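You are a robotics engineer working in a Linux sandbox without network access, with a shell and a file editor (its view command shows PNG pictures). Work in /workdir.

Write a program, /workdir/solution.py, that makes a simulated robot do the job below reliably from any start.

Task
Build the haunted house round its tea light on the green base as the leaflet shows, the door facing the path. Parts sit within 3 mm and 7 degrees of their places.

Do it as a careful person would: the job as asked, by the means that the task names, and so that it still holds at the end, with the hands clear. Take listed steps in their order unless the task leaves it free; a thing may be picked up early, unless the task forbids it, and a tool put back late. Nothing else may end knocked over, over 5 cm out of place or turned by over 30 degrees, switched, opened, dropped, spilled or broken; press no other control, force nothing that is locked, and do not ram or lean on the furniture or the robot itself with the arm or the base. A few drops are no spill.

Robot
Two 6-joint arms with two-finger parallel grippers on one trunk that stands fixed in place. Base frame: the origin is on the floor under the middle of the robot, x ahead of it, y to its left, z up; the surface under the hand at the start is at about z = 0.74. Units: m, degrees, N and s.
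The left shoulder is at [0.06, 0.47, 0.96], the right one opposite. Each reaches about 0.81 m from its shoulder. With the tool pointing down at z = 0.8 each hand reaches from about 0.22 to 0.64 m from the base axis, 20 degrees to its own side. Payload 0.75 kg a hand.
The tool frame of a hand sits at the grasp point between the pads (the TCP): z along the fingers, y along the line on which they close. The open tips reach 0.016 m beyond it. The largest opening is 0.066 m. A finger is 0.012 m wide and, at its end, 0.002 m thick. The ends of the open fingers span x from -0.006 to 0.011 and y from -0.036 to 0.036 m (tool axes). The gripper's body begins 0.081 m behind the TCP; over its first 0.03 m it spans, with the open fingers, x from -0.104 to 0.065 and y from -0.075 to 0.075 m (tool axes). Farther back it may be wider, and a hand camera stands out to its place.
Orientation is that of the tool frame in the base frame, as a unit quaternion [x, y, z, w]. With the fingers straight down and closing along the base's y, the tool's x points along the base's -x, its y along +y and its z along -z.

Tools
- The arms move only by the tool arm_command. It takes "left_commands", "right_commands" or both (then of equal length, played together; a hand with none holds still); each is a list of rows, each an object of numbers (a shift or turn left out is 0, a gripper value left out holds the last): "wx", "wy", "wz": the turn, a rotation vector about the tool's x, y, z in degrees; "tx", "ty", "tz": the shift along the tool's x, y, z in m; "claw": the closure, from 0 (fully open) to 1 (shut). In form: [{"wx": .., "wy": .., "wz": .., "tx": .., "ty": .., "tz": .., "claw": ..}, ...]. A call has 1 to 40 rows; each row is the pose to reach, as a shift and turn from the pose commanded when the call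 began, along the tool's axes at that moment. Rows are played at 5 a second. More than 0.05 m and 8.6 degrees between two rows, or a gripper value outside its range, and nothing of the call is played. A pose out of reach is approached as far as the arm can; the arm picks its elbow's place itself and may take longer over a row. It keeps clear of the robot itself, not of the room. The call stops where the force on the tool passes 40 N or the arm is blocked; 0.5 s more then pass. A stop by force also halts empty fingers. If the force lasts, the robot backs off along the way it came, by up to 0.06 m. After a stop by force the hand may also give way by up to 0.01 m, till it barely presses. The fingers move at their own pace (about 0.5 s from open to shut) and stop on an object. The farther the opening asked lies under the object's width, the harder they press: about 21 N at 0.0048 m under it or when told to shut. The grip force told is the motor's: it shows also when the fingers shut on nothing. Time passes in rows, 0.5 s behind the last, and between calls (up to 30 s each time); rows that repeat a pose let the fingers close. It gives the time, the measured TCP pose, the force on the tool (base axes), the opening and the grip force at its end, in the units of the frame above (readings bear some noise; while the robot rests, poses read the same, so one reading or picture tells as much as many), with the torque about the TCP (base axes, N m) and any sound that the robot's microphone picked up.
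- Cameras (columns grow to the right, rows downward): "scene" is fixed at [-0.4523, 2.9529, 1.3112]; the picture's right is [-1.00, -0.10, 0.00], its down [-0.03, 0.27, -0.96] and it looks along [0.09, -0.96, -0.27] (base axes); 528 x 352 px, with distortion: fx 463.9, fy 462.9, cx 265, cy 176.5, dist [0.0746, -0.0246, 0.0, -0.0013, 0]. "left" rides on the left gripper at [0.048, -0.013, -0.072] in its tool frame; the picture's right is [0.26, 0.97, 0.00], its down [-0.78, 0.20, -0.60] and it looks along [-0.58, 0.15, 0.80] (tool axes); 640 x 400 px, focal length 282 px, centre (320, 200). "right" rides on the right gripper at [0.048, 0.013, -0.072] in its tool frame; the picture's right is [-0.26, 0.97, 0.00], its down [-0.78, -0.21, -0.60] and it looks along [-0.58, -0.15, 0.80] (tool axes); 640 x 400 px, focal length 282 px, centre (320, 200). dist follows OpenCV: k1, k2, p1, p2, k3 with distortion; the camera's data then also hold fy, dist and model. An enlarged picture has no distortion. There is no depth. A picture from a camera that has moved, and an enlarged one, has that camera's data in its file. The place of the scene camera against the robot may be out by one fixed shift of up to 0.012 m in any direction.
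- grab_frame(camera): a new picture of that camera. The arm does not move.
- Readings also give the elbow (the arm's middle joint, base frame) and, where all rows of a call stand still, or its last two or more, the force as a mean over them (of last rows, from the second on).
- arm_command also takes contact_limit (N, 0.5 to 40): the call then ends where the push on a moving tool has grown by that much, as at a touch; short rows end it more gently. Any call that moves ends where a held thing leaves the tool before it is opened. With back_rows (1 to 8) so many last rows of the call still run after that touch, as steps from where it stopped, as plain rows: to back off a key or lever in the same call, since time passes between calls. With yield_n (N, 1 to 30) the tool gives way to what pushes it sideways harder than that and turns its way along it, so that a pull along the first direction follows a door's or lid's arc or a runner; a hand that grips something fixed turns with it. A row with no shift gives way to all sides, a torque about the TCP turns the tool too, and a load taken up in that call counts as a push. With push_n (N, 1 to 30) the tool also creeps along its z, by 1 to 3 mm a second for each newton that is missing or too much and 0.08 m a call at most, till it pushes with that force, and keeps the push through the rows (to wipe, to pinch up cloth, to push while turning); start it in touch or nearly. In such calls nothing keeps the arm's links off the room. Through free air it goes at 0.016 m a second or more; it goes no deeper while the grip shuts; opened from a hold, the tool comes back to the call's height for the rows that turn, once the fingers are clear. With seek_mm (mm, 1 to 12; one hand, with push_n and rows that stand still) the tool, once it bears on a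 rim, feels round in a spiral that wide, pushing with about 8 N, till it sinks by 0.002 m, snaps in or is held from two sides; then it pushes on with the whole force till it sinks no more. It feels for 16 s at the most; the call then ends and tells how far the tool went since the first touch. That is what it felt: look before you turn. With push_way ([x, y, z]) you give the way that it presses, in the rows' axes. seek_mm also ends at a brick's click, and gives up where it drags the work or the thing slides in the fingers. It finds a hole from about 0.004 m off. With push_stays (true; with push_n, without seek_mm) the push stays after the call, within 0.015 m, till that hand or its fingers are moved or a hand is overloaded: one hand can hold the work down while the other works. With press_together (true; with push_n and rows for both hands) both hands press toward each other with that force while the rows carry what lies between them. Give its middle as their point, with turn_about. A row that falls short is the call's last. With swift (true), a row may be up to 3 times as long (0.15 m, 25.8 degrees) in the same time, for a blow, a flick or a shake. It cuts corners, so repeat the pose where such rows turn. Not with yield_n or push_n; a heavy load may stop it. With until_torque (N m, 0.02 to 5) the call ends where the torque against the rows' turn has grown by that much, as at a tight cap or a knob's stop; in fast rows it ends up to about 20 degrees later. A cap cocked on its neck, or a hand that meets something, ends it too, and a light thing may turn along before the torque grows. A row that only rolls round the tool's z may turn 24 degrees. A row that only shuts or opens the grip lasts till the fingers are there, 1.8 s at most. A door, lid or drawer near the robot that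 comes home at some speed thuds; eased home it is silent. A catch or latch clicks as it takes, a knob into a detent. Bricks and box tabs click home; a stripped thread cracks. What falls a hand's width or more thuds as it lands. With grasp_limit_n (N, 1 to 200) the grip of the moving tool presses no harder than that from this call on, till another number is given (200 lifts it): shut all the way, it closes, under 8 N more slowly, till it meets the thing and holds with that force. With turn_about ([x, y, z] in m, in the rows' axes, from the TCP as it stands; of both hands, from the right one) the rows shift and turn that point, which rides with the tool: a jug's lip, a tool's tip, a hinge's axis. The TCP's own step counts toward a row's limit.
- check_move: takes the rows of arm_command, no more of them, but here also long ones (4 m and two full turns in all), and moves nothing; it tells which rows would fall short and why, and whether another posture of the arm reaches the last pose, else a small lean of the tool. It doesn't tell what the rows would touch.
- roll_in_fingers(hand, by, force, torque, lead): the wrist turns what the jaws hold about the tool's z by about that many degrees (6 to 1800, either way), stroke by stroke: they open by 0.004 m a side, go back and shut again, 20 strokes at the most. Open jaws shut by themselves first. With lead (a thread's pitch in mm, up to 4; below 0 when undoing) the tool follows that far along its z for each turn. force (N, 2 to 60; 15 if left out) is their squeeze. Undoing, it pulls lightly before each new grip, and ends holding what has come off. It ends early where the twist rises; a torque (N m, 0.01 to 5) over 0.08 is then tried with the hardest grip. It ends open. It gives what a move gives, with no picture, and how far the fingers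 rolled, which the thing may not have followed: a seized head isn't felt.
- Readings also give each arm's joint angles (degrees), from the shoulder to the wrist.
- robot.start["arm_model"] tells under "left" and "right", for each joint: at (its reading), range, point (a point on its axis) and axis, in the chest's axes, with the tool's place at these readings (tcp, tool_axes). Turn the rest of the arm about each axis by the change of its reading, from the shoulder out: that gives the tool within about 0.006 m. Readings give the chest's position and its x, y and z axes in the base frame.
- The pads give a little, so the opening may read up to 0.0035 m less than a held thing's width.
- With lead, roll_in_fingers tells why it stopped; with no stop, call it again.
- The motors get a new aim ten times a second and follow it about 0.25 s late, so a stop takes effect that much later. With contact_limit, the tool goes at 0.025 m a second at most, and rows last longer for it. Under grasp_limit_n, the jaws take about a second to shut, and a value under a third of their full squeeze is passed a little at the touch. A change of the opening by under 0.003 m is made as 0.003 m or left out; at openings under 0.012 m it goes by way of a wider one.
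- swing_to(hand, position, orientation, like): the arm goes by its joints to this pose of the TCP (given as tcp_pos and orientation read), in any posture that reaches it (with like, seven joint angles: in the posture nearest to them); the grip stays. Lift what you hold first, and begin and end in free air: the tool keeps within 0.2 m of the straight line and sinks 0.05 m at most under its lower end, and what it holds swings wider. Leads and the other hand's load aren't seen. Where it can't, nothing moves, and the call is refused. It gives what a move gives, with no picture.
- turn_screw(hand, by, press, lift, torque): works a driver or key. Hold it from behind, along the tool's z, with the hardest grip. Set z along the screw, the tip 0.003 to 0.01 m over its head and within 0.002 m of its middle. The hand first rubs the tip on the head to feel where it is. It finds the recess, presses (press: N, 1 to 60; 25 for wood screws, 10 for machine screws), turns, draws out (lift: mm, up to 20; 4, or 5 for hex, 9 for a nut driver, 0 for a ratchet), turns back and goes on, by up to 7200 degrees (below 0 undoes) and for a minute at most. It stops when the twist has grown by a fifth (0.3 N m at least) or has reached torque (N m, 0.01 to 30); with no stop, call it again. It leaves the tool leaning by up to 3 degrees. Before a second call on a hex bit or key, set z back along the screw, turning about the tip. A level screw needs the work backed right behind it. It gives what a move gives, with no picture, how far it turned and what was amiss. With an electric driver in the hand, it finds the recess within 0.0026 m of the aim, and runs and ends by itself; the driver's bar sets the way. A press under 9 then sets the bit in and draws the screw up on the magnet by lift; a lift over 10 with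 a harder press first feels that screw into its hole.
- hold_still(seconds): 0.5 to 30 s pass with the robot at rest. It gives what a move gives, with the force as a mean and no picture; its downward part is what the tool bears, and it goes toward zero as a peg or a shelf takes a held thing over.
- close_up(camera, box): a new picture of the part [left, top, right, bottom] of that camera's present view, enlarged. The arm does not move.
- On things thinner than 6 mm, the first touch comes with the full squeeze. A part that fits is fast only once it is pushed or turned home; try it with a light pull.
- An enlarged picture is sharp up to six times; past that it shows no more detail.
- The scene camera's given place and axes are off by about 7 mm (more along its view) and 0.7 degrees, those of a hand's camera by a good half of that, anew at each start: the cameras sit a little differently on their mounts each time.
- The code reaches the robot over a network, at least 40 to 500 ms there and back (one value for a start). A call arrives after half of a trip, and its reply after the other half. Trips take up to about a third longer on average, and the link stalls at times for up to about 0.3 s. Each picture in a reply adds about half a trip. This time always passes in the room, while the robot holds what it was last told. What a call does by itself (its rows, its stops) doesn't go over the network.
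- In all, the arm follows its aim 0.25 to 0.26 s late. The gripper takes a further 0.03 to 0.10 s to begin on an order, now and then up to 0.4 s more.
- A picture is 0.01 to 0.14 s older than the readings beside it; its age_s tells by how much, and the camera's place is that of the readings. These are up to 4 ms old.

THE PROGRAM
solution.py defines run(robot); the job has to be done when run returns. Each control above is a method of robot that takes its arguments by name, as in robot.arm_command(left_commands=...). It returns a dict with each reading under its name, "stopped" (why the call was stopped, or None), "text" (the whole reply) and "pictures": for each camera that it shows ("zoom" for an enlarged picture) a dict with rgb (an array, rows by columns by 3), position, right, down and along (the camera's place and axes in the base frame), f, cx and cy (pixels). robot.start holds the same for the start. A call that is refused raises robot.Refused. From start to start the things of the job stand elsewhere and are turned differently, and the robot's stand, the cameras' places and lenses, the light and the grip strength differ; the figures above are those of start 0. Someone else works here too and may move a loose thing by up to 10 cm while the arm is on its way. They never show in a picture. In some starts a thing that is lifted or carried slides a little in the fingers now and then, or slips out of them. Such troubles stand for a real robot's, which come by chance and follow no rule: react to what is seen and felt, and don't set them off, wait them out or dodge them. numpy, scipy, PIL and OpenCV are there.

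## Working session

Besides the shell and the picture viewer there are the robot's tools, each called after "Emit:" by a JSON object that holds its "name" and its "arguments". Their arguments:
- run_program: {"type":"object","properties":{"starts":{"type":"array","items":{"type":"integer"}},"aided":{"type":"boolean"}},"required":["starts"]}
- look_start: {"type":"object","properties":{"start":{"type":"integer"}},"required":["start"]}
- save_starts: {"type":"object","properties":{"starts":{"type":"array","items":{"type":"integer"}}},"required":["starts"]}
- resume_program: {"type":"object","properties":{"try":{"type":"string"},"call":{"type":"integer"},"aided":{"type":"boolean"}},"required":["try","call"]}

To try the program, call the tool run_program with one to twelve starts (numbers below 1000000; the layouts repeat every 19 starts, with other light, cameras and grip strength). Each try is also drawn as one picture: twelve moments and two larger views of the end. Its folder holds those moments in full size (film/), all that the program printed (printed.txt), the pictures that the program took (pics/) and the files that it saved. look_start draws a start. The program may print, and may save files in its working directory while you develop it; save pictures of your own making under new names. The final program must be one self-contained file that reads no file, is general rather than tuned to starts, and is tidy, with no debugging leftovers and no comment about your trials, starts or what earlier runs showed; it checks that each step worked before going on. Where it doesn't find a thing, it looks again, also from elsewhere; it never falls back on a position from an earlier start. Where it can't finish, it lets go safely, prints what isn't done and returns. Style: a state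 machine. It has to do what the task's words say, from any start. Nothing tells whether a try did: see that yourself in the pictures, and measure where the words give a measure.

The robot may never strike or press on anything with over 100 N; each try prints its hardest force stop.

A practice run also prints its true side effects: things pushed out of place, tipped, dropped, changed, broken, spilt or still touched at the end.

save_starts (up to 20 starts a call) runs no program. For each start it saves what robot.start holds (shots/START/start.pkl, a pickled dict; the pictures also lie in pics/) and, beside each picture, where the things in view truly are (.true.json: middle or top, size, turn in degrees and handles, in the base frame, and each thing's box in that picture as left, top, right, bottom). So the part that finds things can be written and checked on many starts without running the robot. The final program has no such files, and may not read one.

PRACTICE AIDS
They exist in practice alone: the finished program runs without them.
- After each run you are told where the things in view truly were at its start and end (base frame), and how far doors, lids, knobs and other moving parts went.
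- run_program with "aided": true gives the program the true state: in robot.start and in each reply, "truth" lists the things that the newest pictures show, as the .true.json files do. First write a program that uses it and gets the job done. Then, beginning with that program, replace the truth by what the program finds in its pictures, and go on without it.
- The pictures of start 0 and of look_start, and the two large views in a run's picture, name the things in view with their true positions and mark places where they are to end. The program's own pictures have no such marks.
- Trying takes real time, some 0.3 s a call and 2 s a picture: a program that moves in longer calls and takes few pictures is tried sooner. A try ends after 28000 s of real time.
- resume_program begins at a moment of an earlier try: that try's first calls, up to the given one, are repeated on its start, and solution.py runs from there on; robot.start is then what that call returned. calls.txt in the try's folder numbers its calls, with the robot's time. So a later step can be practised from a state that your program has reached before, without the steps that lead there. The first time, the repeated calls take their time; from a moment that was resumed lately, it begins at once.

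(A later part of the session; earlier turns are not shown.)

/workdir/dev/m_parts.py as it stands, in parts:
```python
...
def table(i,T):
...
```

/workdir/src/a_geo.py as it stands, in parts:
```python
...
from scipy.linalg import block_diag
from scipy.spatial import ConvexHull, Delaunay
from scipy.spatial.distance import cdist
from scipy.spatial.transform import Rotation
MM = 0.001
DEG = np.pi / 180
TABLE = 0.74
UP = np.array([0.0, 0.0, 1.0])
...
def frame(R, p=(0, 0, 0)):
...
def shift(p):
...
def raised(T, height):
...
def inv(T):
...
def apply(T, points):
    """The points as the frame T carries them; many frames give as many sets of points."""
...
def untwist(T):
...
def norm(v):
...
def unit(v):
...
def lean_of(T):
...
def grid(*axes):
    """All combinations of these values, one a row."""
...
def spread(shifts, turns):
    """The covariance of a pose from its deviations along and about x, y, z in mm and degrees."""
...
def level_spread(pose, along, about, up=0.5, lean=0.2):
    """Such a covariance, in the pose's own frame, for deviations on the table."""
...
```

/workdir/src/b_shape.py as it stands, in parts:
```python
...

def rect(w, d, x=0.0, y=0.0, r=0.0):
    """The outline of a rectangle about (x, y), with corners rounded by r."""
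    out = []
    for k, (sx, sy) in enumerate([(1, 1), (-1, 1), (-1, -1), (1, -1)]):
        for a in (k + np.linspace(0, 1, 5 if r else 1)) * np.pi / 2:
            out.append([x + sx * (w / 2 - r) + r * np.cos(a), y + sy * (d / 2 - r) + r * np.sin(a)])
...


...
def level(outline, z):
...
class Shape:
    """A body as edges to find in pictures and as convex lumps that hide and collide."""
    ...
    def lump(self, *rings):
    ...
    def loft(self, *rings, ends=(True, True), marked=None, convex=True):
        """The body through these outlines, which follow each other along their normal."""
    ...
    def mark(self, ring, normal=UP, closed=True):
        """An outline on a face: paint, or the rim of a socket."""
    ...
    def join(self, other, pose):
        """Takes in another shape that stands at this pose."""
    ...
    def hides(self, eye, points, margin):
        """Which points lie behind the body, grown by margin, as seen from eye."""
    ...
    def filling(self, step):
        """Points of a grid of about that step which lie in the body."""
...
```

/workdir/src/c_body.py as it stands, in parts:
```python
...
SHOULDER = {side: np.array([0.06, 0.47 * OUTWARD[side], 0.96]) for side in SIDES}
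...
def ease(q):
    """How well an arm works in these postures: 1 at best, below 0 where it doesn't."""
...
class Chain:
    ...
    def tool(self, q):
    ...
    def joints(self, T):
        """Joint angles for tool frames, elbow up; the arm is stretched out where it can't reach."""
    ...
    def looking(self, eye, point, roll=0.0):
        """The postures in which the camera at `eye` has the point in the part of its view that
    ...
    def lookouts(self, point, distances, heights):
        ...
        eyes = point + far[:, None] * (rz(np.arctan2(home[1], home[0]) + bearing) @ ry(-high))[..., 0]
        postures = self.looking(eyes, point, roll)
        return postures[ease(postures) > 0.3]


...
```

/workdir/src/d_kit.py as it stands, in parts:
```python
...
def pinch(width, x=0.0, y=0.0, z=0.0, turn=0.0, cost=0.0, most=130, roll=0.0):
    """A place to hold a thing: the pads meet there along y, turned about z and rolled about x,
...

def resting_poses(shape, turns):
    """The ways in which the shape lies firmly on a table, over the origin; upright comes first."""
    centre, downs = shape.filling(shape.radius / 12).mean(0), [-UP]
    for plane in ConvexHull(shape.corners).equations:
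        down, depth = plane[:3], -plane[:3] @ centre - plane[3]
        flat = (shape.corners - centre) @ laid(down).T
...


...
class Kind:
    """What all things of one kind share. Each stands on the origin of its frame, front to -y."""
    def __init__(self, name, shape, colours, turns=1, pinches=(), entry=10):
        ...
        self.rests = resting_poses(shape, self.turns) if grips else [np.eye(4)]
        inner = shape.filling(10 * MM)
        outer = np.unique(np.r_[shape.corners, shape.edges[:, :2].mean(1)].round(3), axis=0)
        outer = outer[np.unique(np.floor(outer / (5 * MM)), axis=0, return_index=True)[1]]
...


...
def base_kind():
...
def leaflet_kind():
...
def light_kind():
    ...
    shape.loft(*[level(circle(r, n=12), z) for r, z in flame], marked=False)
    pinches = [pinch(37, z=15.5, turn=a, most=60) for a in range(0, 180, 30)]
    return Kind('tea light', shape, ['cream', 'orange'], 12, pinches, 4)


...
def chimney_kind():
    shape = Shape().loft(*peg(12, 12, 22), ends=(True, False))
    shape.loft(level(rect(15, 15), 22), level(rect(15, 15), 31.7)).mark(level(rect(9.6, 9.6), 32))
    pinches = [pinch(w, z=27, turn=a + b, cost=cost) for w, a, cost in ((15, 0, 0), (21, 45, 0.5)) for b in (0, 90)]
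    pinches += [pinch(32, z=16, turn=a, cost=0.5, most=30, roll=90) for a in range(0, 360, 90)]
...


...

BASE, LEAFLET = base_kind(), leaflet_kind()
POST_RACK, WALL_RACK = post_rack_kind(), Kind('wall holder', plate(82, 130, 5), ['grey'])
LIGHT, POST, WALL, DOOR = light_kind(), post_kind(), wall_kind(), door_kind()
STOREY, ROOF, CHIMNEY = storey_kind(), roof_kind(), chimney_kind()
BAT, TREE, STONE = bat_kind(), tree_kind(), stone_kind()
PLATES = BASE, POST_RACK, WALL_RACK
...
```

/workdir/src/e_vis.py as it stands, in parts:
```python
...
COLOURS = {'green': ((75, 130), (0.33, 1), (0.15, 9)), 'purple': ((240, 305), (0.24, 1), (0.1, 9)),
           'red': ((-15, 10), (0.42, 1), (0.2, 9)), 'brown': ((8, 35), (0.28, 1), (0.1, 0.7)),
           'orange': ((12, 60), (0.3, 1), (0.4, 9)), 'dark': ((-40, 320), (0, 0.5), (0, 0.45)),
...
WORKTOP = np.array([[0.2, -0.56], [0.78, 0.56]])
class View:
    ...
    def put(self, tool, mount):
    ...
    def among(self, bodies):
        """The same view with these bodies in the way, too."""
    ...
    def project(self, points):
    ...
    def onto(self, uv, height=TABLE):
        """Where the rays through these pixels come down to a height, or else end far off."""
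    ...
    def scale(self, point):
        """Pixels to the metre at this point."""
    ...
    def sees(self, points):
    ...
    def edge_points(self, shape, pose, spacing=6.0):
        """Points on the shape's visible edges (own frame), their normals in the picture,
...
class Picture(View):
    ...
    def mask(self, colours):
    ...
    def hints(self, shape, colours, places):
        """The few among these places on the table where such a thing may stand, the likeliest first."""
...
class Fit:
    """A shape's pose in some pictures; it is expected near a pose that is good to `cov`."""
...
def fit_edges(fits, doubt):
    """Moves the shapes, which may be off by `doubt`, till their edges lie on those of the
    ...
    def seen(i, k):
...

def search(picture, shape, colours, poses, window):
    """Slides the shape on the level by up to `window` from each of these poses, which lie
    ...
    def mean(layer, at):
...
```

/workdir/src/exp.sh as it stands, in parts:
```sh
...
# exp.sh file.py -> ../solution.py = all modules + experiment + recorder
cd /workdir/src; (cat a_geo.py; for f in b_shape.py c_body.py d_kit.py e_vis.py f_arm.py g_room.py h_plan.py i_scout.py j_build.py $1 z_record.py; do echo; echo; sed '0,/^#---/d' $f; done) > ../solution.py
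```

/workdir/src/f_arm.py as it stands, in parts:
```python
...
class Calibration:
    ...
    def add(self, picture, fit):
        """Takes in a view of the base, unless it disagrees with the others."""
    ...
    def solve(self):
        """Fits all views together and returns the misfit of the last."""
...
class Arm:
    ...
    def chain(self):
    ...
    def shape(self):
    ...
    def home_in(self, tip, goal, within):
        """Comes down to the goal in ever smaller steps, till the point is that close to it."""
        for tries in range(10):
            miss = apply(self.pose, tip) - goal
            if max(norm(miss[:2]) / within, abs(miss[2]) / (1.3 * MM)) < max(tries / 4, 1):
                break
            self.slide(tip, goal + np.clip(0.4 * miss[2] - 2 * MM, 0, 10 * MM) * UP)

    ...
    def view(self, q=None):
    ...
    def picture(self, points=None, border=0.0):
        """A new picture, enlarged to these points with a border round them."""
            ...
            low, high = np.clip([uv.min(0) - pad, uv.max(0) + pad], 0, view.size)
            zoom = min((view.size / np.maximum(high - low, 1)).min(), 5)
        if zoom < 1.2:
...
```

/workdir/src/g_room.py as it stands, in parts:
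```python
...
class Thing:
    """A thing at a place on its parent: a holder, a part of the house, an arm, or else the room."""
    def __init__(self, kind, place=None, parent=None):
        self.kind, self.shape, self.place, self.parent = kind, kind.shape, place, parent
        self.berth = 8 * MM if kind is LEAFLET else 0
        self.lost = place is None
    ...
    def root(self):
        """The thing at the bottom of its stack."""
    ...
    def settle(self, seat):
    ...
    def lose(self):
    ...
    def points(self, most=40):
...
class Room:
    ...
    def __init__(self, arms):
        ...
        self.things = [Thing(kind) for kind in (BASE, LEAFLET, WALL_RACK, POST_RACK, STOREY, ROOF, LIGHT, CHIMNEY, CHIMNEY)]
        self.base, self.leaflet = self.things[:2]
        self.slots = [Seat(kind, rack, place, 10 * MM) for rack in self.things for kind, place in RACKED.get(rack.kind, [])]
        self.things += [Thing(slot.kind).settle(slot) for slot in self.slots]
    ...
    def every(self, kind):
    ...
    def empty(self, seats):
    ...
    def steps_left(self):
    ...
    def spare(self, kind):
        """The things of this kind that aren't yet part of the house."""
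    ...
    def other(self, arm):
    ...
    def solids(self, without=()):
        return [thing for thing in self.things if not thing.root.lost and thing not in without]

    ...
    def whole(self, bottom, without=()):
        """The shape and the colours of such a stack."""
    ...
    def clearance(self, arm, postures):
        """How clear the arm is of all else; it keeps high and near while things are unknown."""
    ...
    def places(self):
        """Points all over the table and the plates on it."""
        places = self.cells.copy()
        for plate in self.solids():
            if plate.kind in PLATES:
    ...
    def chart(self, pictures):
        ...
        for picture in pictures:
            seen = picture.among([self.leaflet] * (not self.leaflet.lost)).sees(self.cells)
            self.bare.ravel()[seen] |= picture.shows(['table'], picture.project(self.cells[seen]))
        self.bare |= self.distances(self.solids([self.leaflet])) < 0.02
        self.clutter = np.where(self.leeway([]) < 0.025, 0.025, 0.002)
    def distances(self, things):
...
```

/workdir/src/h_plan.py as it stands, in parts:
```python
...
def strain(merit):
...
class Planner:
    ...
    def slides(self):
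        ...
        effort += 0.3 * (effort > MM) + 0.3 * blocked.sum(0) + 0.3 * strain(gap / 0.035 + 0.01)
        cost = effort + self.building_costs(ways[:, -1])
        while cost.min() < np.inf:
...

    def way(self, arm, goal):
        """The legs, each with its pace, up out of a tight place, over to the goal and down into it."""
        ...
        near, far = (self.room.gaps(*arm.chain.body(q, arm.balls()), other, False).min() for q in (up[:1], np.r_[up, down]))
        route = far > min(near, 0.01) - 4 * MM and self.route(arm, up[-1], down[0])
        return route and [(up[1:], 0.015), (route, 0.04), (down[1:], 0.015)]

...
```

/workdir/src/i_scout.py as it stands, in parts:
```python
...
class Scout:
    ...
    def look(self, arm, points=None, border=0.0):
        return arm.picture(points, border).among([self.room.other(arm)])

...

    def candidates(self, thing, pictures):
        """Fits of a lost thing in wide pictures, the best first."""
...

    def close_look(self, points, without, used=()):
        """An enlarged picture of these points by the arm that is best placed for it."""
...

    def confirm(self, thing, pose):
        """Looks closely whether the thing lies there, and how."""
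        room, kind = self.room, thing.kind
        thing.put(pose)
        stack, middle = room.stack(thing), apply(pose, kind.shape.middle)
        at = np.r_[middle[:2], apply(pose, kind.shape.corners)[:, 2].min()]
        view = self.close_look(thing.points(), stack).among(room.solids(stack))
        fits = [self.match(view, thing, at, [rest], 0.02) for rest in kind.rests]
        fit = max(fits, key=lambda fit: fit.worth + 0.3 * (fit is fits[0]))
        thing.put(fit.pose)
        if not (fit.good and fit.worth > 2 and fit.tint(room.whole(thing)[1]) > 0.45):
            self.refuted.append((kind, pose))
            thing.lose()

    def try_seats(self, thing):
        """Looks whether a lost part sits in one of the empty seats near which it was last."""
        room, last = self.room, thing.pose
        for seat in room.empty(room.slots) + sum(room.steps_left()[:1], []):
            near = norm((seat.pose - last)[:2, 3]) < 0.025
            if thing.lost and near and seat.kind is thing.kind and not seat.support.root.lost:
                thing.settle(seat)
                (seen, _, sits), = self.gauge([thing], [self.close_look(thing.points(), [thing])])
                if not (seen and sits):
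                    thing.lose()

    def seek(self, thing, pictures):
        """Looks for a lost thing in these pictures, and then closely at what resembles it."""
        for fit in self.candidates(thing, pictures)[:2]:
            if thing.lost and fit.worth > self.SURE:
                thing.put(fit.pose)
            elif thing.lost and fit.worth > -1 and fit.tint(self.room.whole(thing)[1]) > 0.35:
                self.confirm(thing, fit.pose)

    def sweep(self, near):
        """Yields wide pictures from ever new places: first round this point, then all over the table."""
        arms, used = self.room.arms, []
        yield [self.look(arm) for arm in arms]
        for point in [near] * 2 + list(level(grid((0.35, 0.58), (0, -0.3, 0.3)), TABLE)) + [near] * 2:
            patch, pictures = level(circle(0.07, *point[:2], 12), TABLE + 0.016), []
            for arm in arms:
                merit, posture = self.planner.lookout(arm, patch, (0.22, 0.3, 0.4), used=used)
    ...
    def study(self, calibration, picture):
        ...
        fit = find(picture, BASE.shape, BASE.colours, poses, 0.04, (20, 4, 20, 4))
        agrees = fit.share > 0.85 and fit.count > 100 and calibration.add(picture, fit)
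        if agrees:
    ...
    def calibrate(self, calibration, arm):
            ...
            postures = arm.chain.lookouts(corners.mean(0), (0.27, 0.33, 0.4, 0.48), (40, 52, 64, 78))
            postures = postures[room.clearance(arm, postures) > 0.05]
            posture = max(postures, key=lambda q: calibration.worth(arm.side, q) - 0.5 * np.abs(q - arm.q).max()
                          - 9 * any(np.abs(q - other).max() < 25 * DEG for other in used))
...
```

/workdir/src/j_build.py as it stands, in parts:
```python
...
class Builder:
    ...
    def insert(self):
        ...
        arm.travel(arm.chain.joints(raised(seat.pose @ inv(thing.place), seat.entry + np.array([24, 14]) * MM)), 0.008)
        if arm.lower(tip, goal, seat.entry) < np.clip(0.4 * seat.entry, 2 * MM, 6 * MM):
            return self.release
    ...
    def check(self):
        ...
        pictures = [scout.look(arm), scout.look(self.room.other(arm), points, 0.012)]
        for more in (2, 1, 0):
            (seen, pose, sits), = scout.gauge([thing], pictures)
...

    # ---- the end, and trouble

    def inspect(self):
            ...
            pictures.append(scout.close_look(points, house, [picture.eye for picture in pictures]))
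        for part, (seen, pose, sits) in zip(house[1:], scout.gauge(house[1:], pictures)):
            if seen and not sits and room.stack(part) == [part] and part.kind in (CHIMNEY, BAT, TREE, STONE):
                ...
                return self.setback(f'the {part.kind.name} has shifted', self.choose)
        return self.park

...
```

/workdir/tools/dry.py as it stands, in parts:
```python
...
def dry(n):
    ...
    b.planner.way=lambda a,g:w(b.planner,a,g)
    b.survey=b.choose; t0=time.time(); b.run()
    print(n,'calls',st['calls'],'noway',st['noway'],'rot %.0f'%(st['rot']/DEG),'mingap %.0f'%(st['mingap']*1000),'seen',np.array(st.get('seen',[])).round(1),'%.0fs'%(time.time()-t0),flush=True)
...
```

```bash
cd /workdir/src; cp -r /workdir/src /workdir/src_024; python - <<'E'
import re
def sub(f,a,b,n=1):
    s=open(f).read(); assert s.count(a)>=1,(f,a); assert n!=1 or s.count(a)==1,(f,a,s.count(a)); open(f,'w').write(s.replace(a,b))
# ---- shapes
sub('b_shape.py','''def rect(w, d, x=0.0, y=0.0, r=0.0):
    """The outline of a rectangle about (x, y), with corners rounded by r."""''','''def rect(w, d, x=0.0, y=0.0, r=0.0, n=5):
    """The outline of a rectangle about (x, y), with corners of n points rounded by r."""''')
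sub('b_shape.py','np.linspace(0, 1, 5 if r else 1)','np.linspace(0, 1, n if r else 1)')
sub('d_kit.py','''    shape.loft(level(rect(15, 15), 22), level(rect(15, 15), 31.7)).mark(level(rect(9.6, 9.6), 32))
''','''    cap = ((13.6, 0.35, 22), (15, 0.7, 22.7), (15, 0.7, 31.3), (13.6, 0.35, 32))
    shape.loft(*[level(rect(w, w, r=r, n=2), z) for w, r, z in cap], marked=False).mark(level(rect(9, 9), 32.1))
''')
sub('d_kit.py','''def resting_poses(shape, turns):
    """The ways in which the shape lies firmly on a table, over the origin; upright comes first."""
    centre, downs = shape.filling(shape.radius / 12).mean(0), [-UP]
''','''def resting_poses(shape, turns):
    """The ways in which the shape lies on a table, over the origin: upright first, and if it is
    round, on its rim as well."""
    centre, downs = shape.filling(shape.radius / 12).mean(0), [-UP] + [np.eye(3)[0]] * (len(turns) > 4)
''')
sub('d_kit.py','''    pinches = [pinch(37, z=15.5, turn=a, most=60) for a in range(0, 180, 30)]
''','''    pinches = [pinch(37, z=15.5, turn=a, most=60) for a in range(0, 180, 30)]
    pinches += [pinch(37, z=10, turn=a, cost=0.5) for a in (0, 90)]
''')
sub('d_kit.py','''BASE, LEAFLET = base_kind(), leaflet_kind()
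''','''def trunk_kind():
    """The robot's own deck and mast, in its base frame."""
    deck, mast = rect(440, 1240, -40), rect(140, 140, -190)
    return Kind('trunk', Shape().lump(level(deck, 790), level(deck, 853)).lump(level(mast, 853), level(mast, 1600)), [])


BASE, LEAFLET, TRUNK = base_kind(), leaflet_kind(), trunk_kind()
''')
sub('d_kit.py','''        inner = shape.filling(10 * MM)
''','''        inner = shape.filling(max(10 * MM, shape.radius / 20))
''')
sub('c_body.py','''        postures = self.looking(eyes, point, roll)
        return postures[ease(postures) > 0.3]''','''        postures = self.looking(eyes, point, roll)
        return postures[(ease(postures) > 0.3) & (np.abs(eyes[:, :2]).max(1) < 0.62)]''')
# ---- pictures
sub('e_vis.py',"'red': ((-15, 10), (0.42, 1), (0.2, 9))","'red': ((-15, 10), (0.33, 1), (0.2, 9))")
sub('f_arm.py','''            zoom = min((view.size / np.maximum(high - low, 1)).min(), 5)''','''            zoom = min(*view.size / np.maximum(high - low, 1), 5, 3.3 / MM / view.scale(points.mean(0)))''')
sub('f_arm.py','''        """Comes down to the goal in ever smaller steps, till the point is that close to it."""
        for tries in range(10):
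            miss = apply(self.pose, tip) - goal
            if max(norm(miss[:2]) / within, abs(miss[2]) / (1.3 * MM)) < max(tries / 4, 1):
                break
''','''        """Comes down to the goal in ever smaller steps, till the point is that close or is borne."""
        free = self.borne
        for tries in range(10):
            miss = apply(self.pose, tip) - goal
            if max(norm(miss[:2]) / within, abs(miss[2]) / (1.3 * MM)) < max(tries / 4, 1) or self.borne - free > 7:
                break
''')
# ---- room
sub('g_room.py','''        self.berth = 8 * MM if kind is LEAFLET else 0''','''        self.berth = 8 * MM if kind in (LEAFLET, TRUNK) else 0''')
sub('g_room.py','''        self.base, self.leaflet = self.things[:2]
''','''        self.base, self.leaflet, self.trunk = *self.things[:2], Thing(TRUNK, np.eye(4))
''')
sub('g_room.py','''        return [thing for thing in self.things if not thing.root.lost and thing not in without]''','''        return [thing for thing in self.things + [self.trunk] if not thing.root.lost and thing not in without]''')
sub('g_room.py','''        """Points all over the table and the plates on it."""
        places = self.cells.copy()
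''','''        """Points all over the table and the plates on it, as far as an arm reaches."""
        reached = cdist(self.cells[:, :2], [at[:2] for at in SHOULDER.values()]).min(1) < 0.78
        places = self.cells[reached & ((self.cells[:, :2] > WORKTOP[0] - 0.02) & (self.cells[:, :2] < WORKTOP[1])).all(1)]
''')
sub('g_room.py','''            seen = picture.among([self.leaflet] * (not self.leaflet.lost)).sees(self.cells)''','''            seen = picture.among([self.leaflet] * (not self.leaflet.lost)).sees(self.cells)''')
sub('g_room.py','''self.distances(self.solids([self.leaflet])) < 0.02''','''self.distances(self.solids([self.leaflet, self.trunk])) < 0.02''')
E
cd ../tools; export OMP_NUM_THREADS=1; cat > t27.py <<'E'
import time; t=time.time()
from ds import *
print(time.time()-t)
for k in (LIGHT,POST,WALL,DOOR,STOREY,ROOF,CHIMNEY,BAT,TREE,STONE): print(k.name,[round(float(lean_of(r)/DEG)) for r in k.rests],len(k.grips),len(k.balls))
print(len(TRUNK.balls))
E
python t27.py
```

```text
0.47502875328063965
tea light [0, 90, 132] 264 119
post [0, 90, 180] 324 108
window wall [0, 90] 162 103
door wall [0, 90] 162 84
upper storey [0, 122, 115, 180] 108 356
roof [0, 124, 90, 180] 108 168
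chimney [0, 86, 180] 272 55
bat [0, 71, 71, 90, 90, 180] 108 98
tree [0, 77, 75, 154, 90, 90] 270 78
gravestone [0, 90, 90, 90, 90] 162 59
1036
```

```bash
cd /workdir/src; python - <<'E'
s=open('e_vis.py').read()
i=s.index('def search(')
s=s[:i]+'''def search(picture, shape, colours, poses, window, fineness=32):
    """Slides the shape on the level by up to `window` from each of these poses, which lie
    together, to where it suits the picture best. Returns the scores and the poses."""
    scores, poses = np.full(len(poses), -1.0), np.array(poses)
    middle = apply(poses[0], shape.middle)
    scale = picture.scale(middle)
    cell = max(1.0, shape.radius * scale / fineness)
    n = int(np.ceil(window * scale / cell))
    half = int(1.6 * shape.radius * scale / cell) + 5
    corner = picture.project(middle) - (half + n) * cell
    if not np.all(np.abs(corner) < 3000):
        return scores, poses
    warp = np.c_[np.eye(2), -corner] / cell
    size = (2 * (half + n) + 1,) * 2
    small, tint = (cv2.warpAffine(cv2.GaussianBlur(image, (0, 0), 0.45 * cell), warp, size,
                                  borderMode=cv2.BORDER_REPLICATE)
                   for image in (picture.smooth, picture.mask(colours).astype(np.float32)))
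    gy, gx = np.gradient(small, axis=(0, 1))
    across = np.array([norm(gx * np.cos(a) + gy * np.sin(a)) for a in np.arange(8) * np.pi / 8], np.float32)
    most = across.max(0) + 1e-6
    answers = [cv2.blur(cv2.dilate(a, np.ones((3, 3))), (3, 3)) for a in (across / most) ** 8 * most ** 2 / (most ** 2 + 25)]
    windows = sliding_window_view(np.array(answers + [tint]), (2 * n + 1,) * 2, (1, 2))

    def mean(layer, at):
        u, v = np.clip(at.round().astype(int) - n, 0, 2 * half).T
        return windows[layer, v, u].sum(0) / (len(at) + 6)

    for k, pose in enumerate(poses):
        points, normals, outline = picture.edge_points(shape, pose, min(fineness / 12, 2.5) * cell)
        at = (picture.project(apply(pose, points)) - corner) / cell
        way = np.round(np.arctan2(normals[:, 1], normals[:, 0]) * 8 / np.pi).astype(int) % 8
        score = mean(way, at) + 0.4 * mean(8, (at - 1.5 * normals)[outline]) - 0.2 * mean(8, (at + 2 * normals)[outline])
        v, u = np.unravel_index(score.argmax(), score.shape)
        here = apply(pose, shape.middle)
        scores[k] = score.max()
        pose[:3, 3] += picture.onto(picture.project(here) + (np.array([u, v]) - n) * cell, here[2]) - here
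    return scores, poses


def find(picture, shape, colours, poses, window, doubts):
    """The best fit that a search from these poses leads to; `doubts` as for level_spread."""
    scores, poses = search(picture, shape, colours, poses, window)
    return max((fit_edges([Fit([picture], shape, pose, level_spread(pose, *doubts))], shape.radius / 10)[0]
                for pose in poses[np.argsort(-scores)[:4]]), key=lambda fit: fit.worth)


def search_both(pictures, shape, colours, poses, window, fineness):
    """The poses, each put where the searches in two pictures agree, the best first."""
    scores, found = zip(*[search(picture, shape, colours, poses, window, fineness) for picture in pictures])
    middles = apply(np.array(found), shape.middle[None])[..., 0, :]
    rays = unit(middles - [[picture.eye] for picture in pictures])
    across = np.eye(3) * 1.001 - rays[..., None] * rays[..., None, :]
    meeting = np.linalg.solve(across.sum(0), (across @ middles[..., None]).sum(0))[..., 0]
    apart = norm(np.cross(rays, meeting - middles)).sum(0) / shape.radius
    return (shift(meeting - middles[0]) @ found[0])[np.argsort(apart - np.sum(scores, 0))]


def tumble(pictures, shape, colours, near):
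    """Fits of a shape that lies near this pose, at whatever slant, in two pictures."""
    chance, middle, fits = np.random.default_rng(0), shift(shape.middle), []

    def jostled(pose, turn, count):
        quaternions = np.c_[chance.normal(0, turn * DEG / 2, (count, 3)), np.ones(count)]
        return np.r_[[pose], pose @ middle @ frame(Rotation.from_quat(quaternions).as_matrix()) @ inv(middle)]

    def any_turn(count):
        return near @ middle @ frame(Rotation.from_quat(chance.normal(size=(count, 4))).as_matrix()) @ inv(middle)

    for poses, tries in ((jostled(near, 15, 80), 3), (any_turn(700), 8)):
        for pose in search_both(pictures, shape, colours, poses, 0.03, 12)[:tries]:
            for fineness, turn in ((16, 10), (24, 5), (32, 2.5)):
                pose = search_both(pictures, shape, colours, jostled(pose, turn, 24), shape.radius / 4, fineness)[0]
            fits += fit_edges([Fit(pictures, shape, pose, spread(5, 8))], shape.radius / 10)
            if fits[-1].share > 0.85 and fits[-1].good:
                return fits
    return fits
'''
open('e_vis.py','w').write(s)
E
cd ../tools; export OMP_NUM_THREADS=1; cat > t28.py <<'E'
from ds import *
import time,sys
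rng=np.random.default_rng(1); ims=[]
def test(pics,kind,T,tag):
    near=shift(rng.normal(0,.007,3))@T@shift(kind.shape.middle)@frame(Rotation.random(random_state=rng).as_matrix())@shift(-kind.shape.middle)
    t=time.time(); F=tumble(pics,kind.shape,kind.colours,near); f=max(F,key=lambda f:f.worth)
    e=min((untwist(inv(T@k@shift(kind.shape.middle))@f.pose@shift(kind.shape.middle)) for k in kind.turns),key=lambda e:norm(e[3:]))
    r,=fit_edges([Fit(pics,kind.shape,T,spread(2,2))],MM)
    print(tag,kind.name,'ref s%.2f n%d w%.1f |'%(r.share,r.count,r.worth),'s%.2f n%d w%.1f t%.2f err %.1f mm %.0f deg'%(f.share,f.count,f.worth,f.tint(kind.colours),norm(e[:3])*1000,norm(e[3:])/DEG),'%d fits %.0fs'%(len(F),time.time()-t),'angle %.0f'%(np.arccos(unit(pics[0].eye-T[:3,3])@unit(pics[1].eye-T[:3,3]))/DEG),flush=True)
n=int(sys.argv[1]); E,Mt=data(24,n)
if n==42:
    pics=[scene(e)[1] for e in E if e['call'] in (119,136)]
    f=scene(E[-1])[0]; T=f.scout.match(pics[0],f.room.every(LIGHT)[0],np.array([.548,.246,.74]),[LIGHT.rests[1]],.03); print(T.share); test(pics,LIGHT,T.pose,'side')
else:
    tr=[l.split() for l in open(f'../runs/024_start{n}/trace.txt') if '== check' in l]; seen=set()
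    for l in tr:
        es=[e for e in E if int(l[0])<e['call']<=int(l[0])+2]
        if len(es)<2: continue
        (b,p),(_,p2)=scene(es[0]),scene(es[1]); room=b.room
        t=min([t for t in room.things if t.parent and t.root is room.base],key=lambda t:norm((t.pose[:3,3]-p.tool[:3,3])*[1,1,.2]),default=None)
        if t and t.kind not in seen: seen.add(t.kind); test([x.among(room.solids([t])) for x in (p,p2)],t.kind,t.pose,l[0])
E
python t28.py 42; python t28.py 39 > /tmp/a.txt & python t28.py 44; wait; cat /tmp/a.txt
```

```text
0.7768595041322314
side tea light ref s0.83 n239 w4.3 | s0.87 n239 w4.9 t0.60 err 0.2 mm 4 deg 4 fits 2s angle 29
116 tea light ref s0.94 n99 w3.9 | s0.91 n70 w3.0 t0.09 err 18.8 mm 178 deg 1 fits 0s angle 77
148 post ref s0.83 n222 w4.2 | s0.84 n222 w4.3 t0.94 err 1.2 mm 0 deg 11 fits 6s angle 39
266 window wall ref s0.94 n117 w4.2 | s0.82 n119 w3.0 t0.98 err 0.7 mm 179 deg 11 fits 5s angle 46
366 door wall ref s0.92 n122 w4.1 | s0.92 n113 w4.0 t0.73 err 1.7 mm 1 deg 4 fits 4s angle 65
392 upper storey ref s0.91 n450 w7.6 | s0.91 n449 w7.7 t0.98 err 1.2 mm 0 deg 4 fits 4s angle 83
425 roof ref s0.58 n523 w0.7 | s0.93 n522 w8.8 t0.92 err 0.8 mm 0 deg 4 fits 4s angle 62
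460 chimney ref s0.90 n142 w4.1 | s0.89 n143 w4.1 t0.98 err 0.8 mm 1 deg 1 fits 0s angle 25
528 bat ref s0.81 n249 w4.0 | s0.82 n250 w4.3 t0.76 err 0.9 mm 0 deg 11 fits 6s angle 59
561 gravestone ref s0.94 n107 w4.0 | s0.94 n109 w4.1 t0.87 err 1.1 mm 1 deg 1 fits 0s angle 40
594 tree ref s0.88 n178 w4.5 | s0.88 n179 w4.4 t0.74 err 2.6 mm 3 deg 9 fits 5s angle 49
136 tea light ref s0.95 n102 w4.1 | s0.95 n100 w4.0 t0.72 err 1.3 mm 8 deg 4 fits 3s angle 79
168 post ref s0.73 n223 w2.7 | s0.83 n221 w4.1 t0.86 err 0.7 mm 0 deg 11 fits 7s angle 36
300 window wall ref s0.84 n106 w2.9 | s0.77 n128 w2.5 t0.98 err 1.0 mm 178 deg 11 fits 5s angle 49
408 door wall ref s0.77 n152 w2.7 | s0.78 n149 w2.8 t0.67 err 0.3 mm 1 deg 11 fits 6s angle 62
438 upper storey ref s0.89 n569 w8.2 | s0.89 n570 w8.2 t1.00 err 1.0 mm 0 deg 4 fits 4s angle 52
466 roof ref s0.90 n456 w7.4 | s0.90 n456 w7.4 t0.81 err 0.9 mm 0 deg 4 fits 4s angle 82
499 chimney ref s0.88 n152 w4.0 | s0.90 n152 w4.4 t0.97 err 0.4 mm 0 deg 1 fits 0s angle 80
558 bat ref s0.63 n282 w1.4 | s0.88 n257 w5.3 t0.90 err 1.3 mm 180 deg 9 fits 5s angle 42
589 tree ref s0.30 n140 w-3.0 | s0.33 n106 w-2.3 t0.00 err 32.4 mm 112 deg 11 fits 4s angle 64
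624 gravestone ref s0.82 n89 w2.5 | s0.89 n58 w2.6 t0.67 err 5.4 mm 180 deg 9 fits 5s angle 31
```

```bash
cd /workdir/src; cat > /tmp/ed.py <<'E'
def sub(f,a,b):
    s=open(f).read(); assert s.count(a)==1,(f,a,s.count(a)); open(f,'w').write(s.replace(a,b))
def between(f,a,b,new):
    s=open(f).read(); assert s.count(a)==1,(f,a,s.count(a)); i=s.index(a); j=s.index(b,i) if b else len(s); open(f,'w').write(s[:i]+new+s[j:])
E
python - <<'E'
exec(open('/tmp/ed.py').read())
between('e_vis.py','def tumble(',None,'''def tumble(pictures, shape, colours, near):
    """Fits, in two pictures, of a shape that lies near this pose at whatever slant."""
    chance, middle, fits = np.random.default_rng(0), shift(shape.middle), []

    def turned(pose, quaternions):
        return np.r_[[pose], pose @ middle @ frame(Rotation.from_quat(quaternions).as_matrix()) @ inv(middle)]

    def jostled(pose, turn, count):
        return turned(pose, np.c_[chance.normal(0, turn * DEG / 2, (count, 3)), np.ones(count)])

    for poses, tries in ((jostled(near, 15, 80), 3), (turned(near, chance.normal(size=(700, 4))), 8)):
        for pose in search_both(pictures, shape, colours, poses, 0.03, 12)[:tries]:
            for fineness, turn in ((16, 10), (24, 5), (32, 2.5)):
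                pose = search_both(pictures, shape, colours, jostled(pose, turn, 24), shape.radius / 4, fineness)[0]
            fits += fit_edges([Fit(pictures, shape, pose, spread(5, 8))], shape.radius / 10)
    flipped = turned(max(fits, key=lambda fit: fit.worth).pose, np.eye(4)[:3])[1:]
    return fits + [fit_edges([Fit(pictures, shape, pose, spread(5, 8))], shape.radius / 10)[0] for pose in flipped]
''')
sub('a_geo.py','''from scipy.spatial import ConvexHull, Delaunay
''','''from scipy.sparse import csr_matrix
from scipy.sparse.csgraph import dijkstra
from scipy.spatial import ConvexHull, Delaunay, cKDTree
''')
# ---- scout
sub('i_scout.py','''.among([self.room.other(arm)])''','''.among([self.room.other(arm), self.room.trunk])''')
between('i_scout.py','    def candidates(','    def close_look(','''    def refutals(self, thing, pose):
        """The eye points from which the thing has been looked for there in vain."""
        return [eye for kind, at, eye in self.refuted if kind is thing.kind and norm(at - apply(pose, kind.shape.middle)) < 0.03]

    def candidates(self, thing, pictures):
        """Fits of a lost thing in wide pictures; the best, and the nearest to where it was, come first."""
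        room, (shape, colours), found = self.room, self.room.whole(thing), []
        views, places = [picture.among(room.solids()) for picture in pictures], room.places()
        solids = [other for other in room.solids() if other.kind not in PLATES or other.kind.colours[0] in colours]
        fits = [self.match(view, thing, at, thing.kind.rests, 0.5 * shape.radius)
                for picture, view in zip(pictures, views) for at in picture.among(solids).hints(shape, colours, places)]

        def rank(fit):
            return (0 if thing.place is None else 10 * norm((fit.pose - thing.pose)[:2, 3])) - fit.worth

        for fit in sorted(fits, key=rank):
            new = all(norm(apply(other.pose, shape.middle) - apply(fit.pose, shape.middle)) > 0.015 for other in found)
            if len(found) < 5 and new and len(self.refutals(thing, fit.pose)) < 2:
                views.sort(key=lambda view: view is not fit.pictures[0])
                found += fit_edges([Fit(list(views), shape, fit.pose, level_spread(fit.pose, 5, 5, 1, 0.5))], 3 * MM)
        return sorted(found, key=rank)

''')
between('i_scout.py','    def confirm(','    def sweep(','''    def confirm(self, thing, pose):
        """Looks closely whether a lost thing lies near this pose, and how."""
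        room, kind, (shape, colours) = self.room, thing.kind, self.room.whole(thing)
        middle, used = apply(pose, kind.shape.middle), self.refutals(thing, pose)
        points, ground = Thing(kind, pose).points(), np.r_[middle[:2], apply(pose, shape.corners)[:, 2].min()]
        views = [self.close_look(points, [], used).among(room.solids())]
        fits = [self.match(views[0], thing, ground, [rest], 0.03) for rest in kind.rests]
        fit = max(fits, key=lambda fit: fit.worth + 0.3 * (fit is fits[0]))
        if fit.share < 0.8 and max(fit.tint(colours) for fit in fits) > 0.3:
            views.append(self.close_look(points, [], used + [views[0].eye]).among(room.solids()))
            lying = [fit_edges([Fit(views, shape, fit.pose, level_spread(fit.pose, 5, 5, 1, 0.5))], 3 * MM)[0] for fit in fits]
            leaning = tumble(views, shape, colours, pose) if len(kind.rests) > 1 else []
            leaning = [fit for fit in leaning if apply(fit.pose, shape.corners)[:, 2].min() > TABLE - 3 * MM]
            fit = max(lying + leaning, key=lambda fit: fit.worth + 0.4 * (fit in lying) - 9 * (fit.tint(colours) < 0.4))
        if fit.good and fit.worth > 1.5 and fit.tint(colours) >= 0.4:
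            thing.put(fit.pose)
        else:
            self.refuted.append((kind, middle, views[0].eye))

    def try_seats(self, thing):
        """Looks whether a lost part sits in an empty seat near which it was last, or lies on that."""
        room, last = self.room, thing.pose
        for seat in room.empty(room.slots) + sum(room.steps_left()[:1], []):
            near = norm((seat.pose - last)[:2, 3]) < 0.025
            if thing.lost and near and seat.kind is thing.kind and not seat.support.root.lost:
                thing.settle(seat)
                (seen, _, sits), = self.gauge([thing], [self.close_look(thing.points(), [thing])])
                if not (seen and sits):
                    thing.lose()
                    self.confirm(thing, raised(seat.pose, min(seat.entry, 10 * MM)))

    def seek(self, thing, pictures):
        """Looks for a lost thing in these pictures, and then closely at what resembles it."""
        for fit in self.candidates(thing, pictures)[:2]:
            if thing.lost and fit.worth > self.SURE:
                thing.put(fit.pose)
            elif thing.lost and fit.worth > -2 and fit.tint(self.room.whole(thing)[1]) > 0.3:
                self.confirm(thing, fit.pose)

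''')
sub('i_scout.py','''        arms, used = self.room.arms, []
''','''        arms, used = [arm for arm in self.room.arms if not arm.load], []
''')
sub('i_scout.py','fit.share > 0.85 and fit.count > 100','fit.share > 0.78 and fit.count > 100')
sub('i_scout.py','''            postures = postures[room.clearance(arm, postures) > 0.05]
''','''            postures = [q for q in postures[room.clearance(arm, postures) > 0.05]
                        if not TRUNK.shape.hides(arm.view(q).eye, corners, 5 * MM).any()]
''')
open('i_scout.py','a').write('''
    def verify(self, part, pictures):
        """Whether a part sits well, by these pictures and more if need be; if not, notes what has become of it."""
        points = np.r_[part.points(), part.parent.points()]
        for more in (2, 1, 0):
            (seen, pose, sits), = self.gauge([part], pictures)
            if seen and sits:
                return True
            if more:
                pictures = pictures + [self.close_look(points, [part], [picture.eye for picture in pictures])]
        if seen:
            part.put(pose)
        else:
            part.lose()
        return False
''')
# ---- builder
between('j_build.py','''        for more in (2, 1, 0):''','''    # ---- the end''','''        if not scout.verify(thing, pictures):
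            return self.setback(f'the {thing.kind.name} does not sit well', self.choose)
        self.setbacks *= thing in self.room.spare(thing.kind)
        return self.choose

''')
between('j_build.py','''        for part, (seen, pose, sits) in zip(house[1:]''','''        return self.park''','''        for part, (seen, _, sits) in zip(house[1:], scout.gauge(house[1:], pictures)):
            doubtful = part.kind in (CHIMNEY, BAT, TREE, STONE) and not (seen and sits)
            if doubtful and not scout.verify(part, [scout.close_look(part.points(), [part])]):
                return self.setback(f'the {part.kind.name} has shifted', self.choose)
''')
sub('j_build.py','np.clip(0.4 * seat.entry, 2 * MM, 6 * MM)','np.clip(seat.entry - 3 * MM, 2 * MM, 7 * MM)')
# ---- planner
sub('h_plan.py','''    def way(self, arm, goal):''','''    def low_route(self, arm, start, goal):
        """A route on which a part that slips from the hand falls as little as can be, and onto open table."""
        room, held, step = self.room, arm.load, 0.022
        first, last = apply(arm.chain.tool(np.array([start, goal])) @ held.place, held.shape.middle[None])[:, 0]
        count = int(max(norm(last - first) / step, np.abs(goal - start).max() / (10 * DEG))) + 2
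        line = arm.chain.tool(np.linspace(start, goal, count))
        line[:, :3, 3] += np.linspace(first, last, count) * [1, 1, 0] - apply(line @ held.place, held.shape.middle[None])[:, 0]
        levels = np.arange(TABLE + 0.03, max(first[2], last[2], TABLE + 0.1) + 0.06, step) / step
        nodes = np.r_[[(0, 0, first[2] / step), (count - 1, 0, last[2] / step)], grid(range(count), range(-6, 7), levels)]
        tools = shift(step * nodes[:, 1:] @ [unit(np.cross(UP, last - first)), UP]) @ line[nodes[:, 0].astype(int)]
        postures = arm.chain.joints(tools)
        needed = min(SAFE, room.clearance(arm, postures[:2]).min()) - 4 * MM
        free = ease(postures) > min(*ease(postures[:2]), 0.15) - 0.05
        free[free] = room.clearance(arm, postures[free]) > needed
        nodes, postures, corners = nodes[free], postures[free], apply(tools[free] @ held.place, held.shape.corners)
        at = corners.mean(1)
        harm = (corners[..., 2].min(1) - TABLE + 0.01) * (5 - 4 * np.minimum(room.read(room.leeway([]), at) / 0.12, 1)
                                                          + 1.5 * (room.read(room.distances(room.solids([held])), at) < 0.03))
        a, b = cKDTree(nodes).query_pairs(1.8, output_type='ndarray').T
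        length = norm(at[a] - at[b]) + 0.1 * np.abs(postures[a] - postures[b]).max(1) ** 2 + MM
        _, towards = dijkstra(csr_matrix((length * (harm[a] + harm[b]), (a, b)), (len(nodes),) * 2), False, 1, True)
        path = [0]
        while towards[path[-1]] >= 0:
            path.append(towards[path[-1]])
        route = postures[path]
        route[1:-1] = (route[:-2] + route[1:-1] + route[2:]) / 3
        return path[-1] == 1 and self.is_free(arm, route, needed - 8 * MM) and list(route[1:])

    def way(self, arm, goal):''')
sub('h_plan.py','''        route = far > min(near, 0.01) - 4 * MM and self.route(arm, up[-1], down[0])
        return route and [(up[1:], 0.015), (route, 0.04), (down[1:], 0.015)]''','''        if far > min(near, 0.01) - 4 * MM:
            route = arm.load and self.low_route(arm, up[-1], down[0]) or self.route(arm, up[-1], down[0])
            return route and [(up[1:], 0.015), (route, 0.022 if arm.load else 0.04), (down[1:], 0.015)]
        return None''')
sub('h_plan.py','''        cost = effort + self.building_costs(ways[:, -1])''','''        effort += strain(room.read(room.leeway([]), ways[:, -1, :3, 3]) / 0.2 + 0.01)
        cost = effort + self.building_costs(ways[:, -1])''')
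E
cat ../tools/sim.py; cd ../tools; export OMP_NUM_THREADS=1; python - <<'E'
exec(open('/tmp/ed.py').read())
sub('dry.py',"    b.survey=b.choose;","""    low=b.planner.low_route; st['low']=[]
    def lw(a,s,g):
        t=time.time(); r=low(a,s,g); z=apply(a.chain.tool(np.array([s]+(r or [g])))@a.load.place,a.load.shape.corners)[...,2].min(1)-TABLE
        st['low'].append(f"{a.load.kind.name[:4]}:{'' if r else 'NO '}{z.mean()*1000:.0f}/{z.max()*1000:.0f}/{time.time()-t:.1f}s"); return r
    b.planner.low_route=lw
    b.survey=b.choose;""")
sub('dry.py',"flush=True)","' '.join(st['low']),'site',room.base.pose[:2,3]*1000,flush=True)")
E
python dry.py 0 > /tmp/a.txt 2>&1 & python dry.py 4; wait; cat /tmp/a.txt
```

```text
"""offline rooms from the truth"""
from rp import *
import h_plan as M,time
from h_plan import *
K={'graveyard base':BASE,'battery tea light':LIGHT,'upper storey':STOREY,'slate roof':ROOF,'chimney':CHIMNEY}
def room_of(n):
    class R: start=pickle.load(open(f'/workdir/shots/{n}/start.pkl','rb'))
    cal=Calibration(); arms=[Arm(R,s,cal) for s in SIDES]; room=Room(arms); T=truth(n)
    for a in arms: a.q=overviews(a)[0]
    P=lambda t:frame(rz(t['yaw']*DEG),t['centre'][:2]+[TABLE])
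    for t in T:
        if t['name'] in K:
            next(x for x in room.every(K[t['name']]) if x.lost).put(P(t))
    posts=[t for t in T if 'corner post' in t['name']]; p=P(posts[0]); p[:2,3]=np.mean([t['centre'][:2] for t in posts],0); room.every(POST_RACK)[0].put(p@spot(0,-58))
    walls=[t for t in T if t['name']=='window wall']; d=[t for t in T if t['name']=='door wall']
    room.every(WALL_RACK)[0].put(P(d[0])@spot(0,48) if d else P(min(walls,key=lambda t:t['centre'][0]))@spot(0,16))
    if n==4:
        c=room.every(CHIMNEY); c[0].put(shift([.399,-.2195,TABLE])@frame(rz(100*DEG))@CHIMNEY.rests[1]); c[1].put(frame(rz(.3),[.626,.058,TABLE]))
    C=np.vstack([apply(t.pose,t.shape.corners) for t in room.solids()]); C=C[(C[:,1]>-.16)&(C[:,1]<.28)]
    room.leaflet.put(frame(rz(-np.pi/2),[max(C[:,0].max()+.035,.57),.06,TABLE]))
    X=room.cells; room.bare[:]=((X[:,0]>.2)&(X[:,1]>-.42)&(X[:,1]<.45)).reshape(room.bare.shape); room.chart([])
    for t in room.things:
        if t.lost:
            f=room.leeway(room.solids()).ravel(); t.put(shift(X[np.argmax(np.minimum(f,.05)-.1*norm(X-[.4,-.2 if t.kind is CHIMNEY else .3,TABLE]))]))
    return room
def draw(room,text,extra=[]):
    k=330; im=np.full((int(.62*k),int(1.1*k),3),255,np.uint8); px=lambda p:np.c_[(0.6-p[:,1])*k,(0.8-p[:,0])*k].astype(np.int32)
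    col={BASE:(60,160,60),WALL:(140,40,200),DOOR:(255,120,0),STOREY:(140,40,200),ROOF:(70,70,90),CHIMNEY:(230,0,0),POST_RACK:(170,170,170),WALL_RACK:(170,170,170),LIGHT:(255,200,0),LEAFLET:(220,220,200)}
    for t in room.solids(): cv2.fillConvexPoly(im,cv2.convexHull(px(apply(t.pose,t.shape.corners))),col.get(t.kind,(0,0,0)))
    cv2.polylines(im,[px(apply(room.base.pose,np.array([[0,0,0],[0,-.07,0]])))],False,(255,255,255),2)
    for t in extra: cv2.polylines(im,[cv2.convexHull(px(apply(t.pose,t.shape.corners)))],True,(0,0,255))
    cv2.putText(im,text,(4,16),0,0.5,(0,0,0)); im[-1]=0; im[:,-1]=0; return im
def do(m): m.thing.settle(m.seat)
def tilt(T): return lean_of(T@frame(DOWN))/DEG
if __name__=='__main__':
  ims=[]
  for n in map(int,sys.argv[2:]):
    room=room_of(n); pl=Planner(room); t0=time.time(); old=[]; line=''
    for m in pl.arrangement():
        old.append(Thing(m.thing.kind,m.thing.pose)); do(m); line+=f' {m.thing.kind.name} {m.arm.side[0]} {m.cost:.2f} t{tilt(m.grip):.0f} w{m.width*1000:.0f}'
    ims.append(draw(room,str(n),old)); line+=f' ({time.time()-t0:.0f}s)'; k=0
    while room.steps_left() and k<22:
        k+=1; seats=room.steps_left()[0]; m=pl.next_move(seats)
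        if not m: m=pl.detour(seats); line+=' DETOUR'
        if not m: line+=' FAIL '+seats[0].kind.name; room.spare(seats[0].kind)[0].settle(seats[0]); continue
        line+=f' {m.thing.kind.name[:2]}{m.arm.side[0].upper()}{tilt(m.grip):.0f}'+(f'[{m.cost:.1f}]' if m.cost>.4 else '')+('t' if m.opening-m.width<.006 else ''); do(m)
    print(n,line,f'{time.time()-t0:.0f}s',flush=True)
  sheet(ims,5,out=f'/workdir/pics/{sys.argv[1]}.png')
Setback: the left arm finds no free way
Setback: the left arm finds no free way
Setback: the left arm finds no free way
Setback: the left arm finds no free way
Setback: the left arm finds no free way
Setback: the left arm finds no free way
Setback: the left arm finds no free way
Setback: the left arm finds no free way
Setback: the left arm finds no free way
Setback: the left arm finds no free way
Setback: the left arm finds no free way
Setback: the left arm finds no free way
Setback: the left arm finds no free way
Not done: tea light, post, post, post, post, window wall, window wall, window wall, door wall, upper storey, roof, chimney, chimney, bat, tree, gravestone.
4 calls 38 noway 26 rot 223 mingap 1000 seen [] 111s  site [530. 162.]
Setback: the left arm finds no free way
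Setback: the left arm finds no free way
Setback: the left arm finds no free way
Setback: the left arm finds no free way
Setback: the left arm finds no free way
Setback: the left arm finds no free way
Setback: the left arm finds no free way
Setback: the left arm finds no free way
Setback: the left arm finds no free way
Setback: the left arm finds no free way
Setback: the left arm finds no free way
Setback: the left arm finds no free way
Setback: the left arm finds no free way
Not done: tea light, post, post, post, post, window wall, window wall, window wall, door wall, upper storey, roof, chimney, chimney, bat, tree, gravestone.
0 calls 38 noway 26 rot 223 mingap 1000 seen [] 44s  site [544. -31.]
```

```bash
cd /workdir/tools; export OMP_NUM_THREADS=1; cat > t29.py <<'E'
from sim import *
room=room_of(0); pl=Planner(room); a=room.arms[0]
print(room.clearance(a,a.q[None]))
ms=pl.arrangement(); m=ms[0]; print(m.thing.kind.name,m.arm.side,m.cost,m.seat.pose[:3,3])
h=pl.hover(m); print(h/DEG,room.clearance(m.arm,h[None]),pl.way(m.arm,h))
E
python t29.py 2>&1 | tail -20 | cut -c1-300
```

```text
[0.04]
tea light left 0.0 [0.29 0.14 0.74]
[-57.13  44.66  72.74   0.    62.6  -49.13] [0.02] None
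```

```bash
cd /workdir/src; python - <<'E'
exec(open('/tmp/ed.py').read())
between('d_kit.py','def trunk_kind():','BASE, LEAFLET, TRUNK','')
sub('d_kit.py','''BASE, LEAFLET, TRUNK = base_kind(), leaflet_kind(), trunk_kind()
''','''DECK = Kind('deck of the robot', Shape().lump(*[level(rect(440, 1240, -40), z) for z in (790, 853)]), [])
BASE, LEAFLET = base_kind(), leaflet_kind()
''')
sub('c_body.py','(np.abs(eyes[:, :2]).max(1) < 0.62)]','(np.abs(eyes[:, :2] - [0.32, 0]) < [0.3, 0.62]).all(1)]')
E
sed -i 's/TRUNK/DECK/g; s/\.trunk/.deck/g' *.py; cd ../tools; export OMP_NUM_THREADS=1; python dry.py 0 1 > /tmp/a.txt 2>&1 & python dry.py 4 9 | uniq; wait; uniq /tmp/a.txt
```

```text
Still running in the background as job /tmp/bash_jobs.1000/2d5b8e0a88f7 (pid 6694).
```

```bash
cat /tmp/a.txt | uniq -c | cut -c1-400; cat /tmp/bash_jobs.1000/2d5b8e0a88f7/stdout | cut -c1-400; ps aux | grep dry | head
```

```text
      1 The house is built.
      1 0 calls 165 noway 4 rot 6268 mingap 11 seen [0.6 0.8 1.  0.9 0.7 1.  0.8 0.8 0.8 0.9 0.9 0.8 0.8 0.8 0.5 0.8 0.6] 68s tea :33/34/0.2s tea :40/50/0.2s post:38/44/0.3s post:41/58/0.6s post:37/44/0.6s post:37/44/0.6s wind:65/110/0.7s wind:67/130/0.8s wind:60/110/0.5s door:67/110/0.8s uppe:62/110/2.1s roof:68/161/1.5s chim:86/190/1.0s chim:81/190/0.8s bat:85/210/1.5s tree:54/104/0.5s grav:62/1
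      1 The house is built.
      1 1 calls 150 noway 4 rot 6446 mingap 0 seen [1.  0.9 1.  1.  0.7 0.9 0.8 0.9 0.9 1.  0.8 0.6 0.9 0.7 0.7 0.6] 69s tea :43/64/0.6s post:32/44/0.9s post:37/44/1.0s post:37/44/1.1s post:37/44/0.4s wind:63/110/0.6s wind:48/110/0.5s wind:60/110/0.4s door:75/110/0.4s uppe:57/110/2.8s roof:69/164/1.5s chim:113/190/0.6s chim:91/190/0.8s bat:89/210/1.2s tree:56/104/0.8s grav:95/164/0.6s site [360.  
agent     6834  0.0  0.0   4320  2652 ?        S    08:46   0:00 grep dry
```

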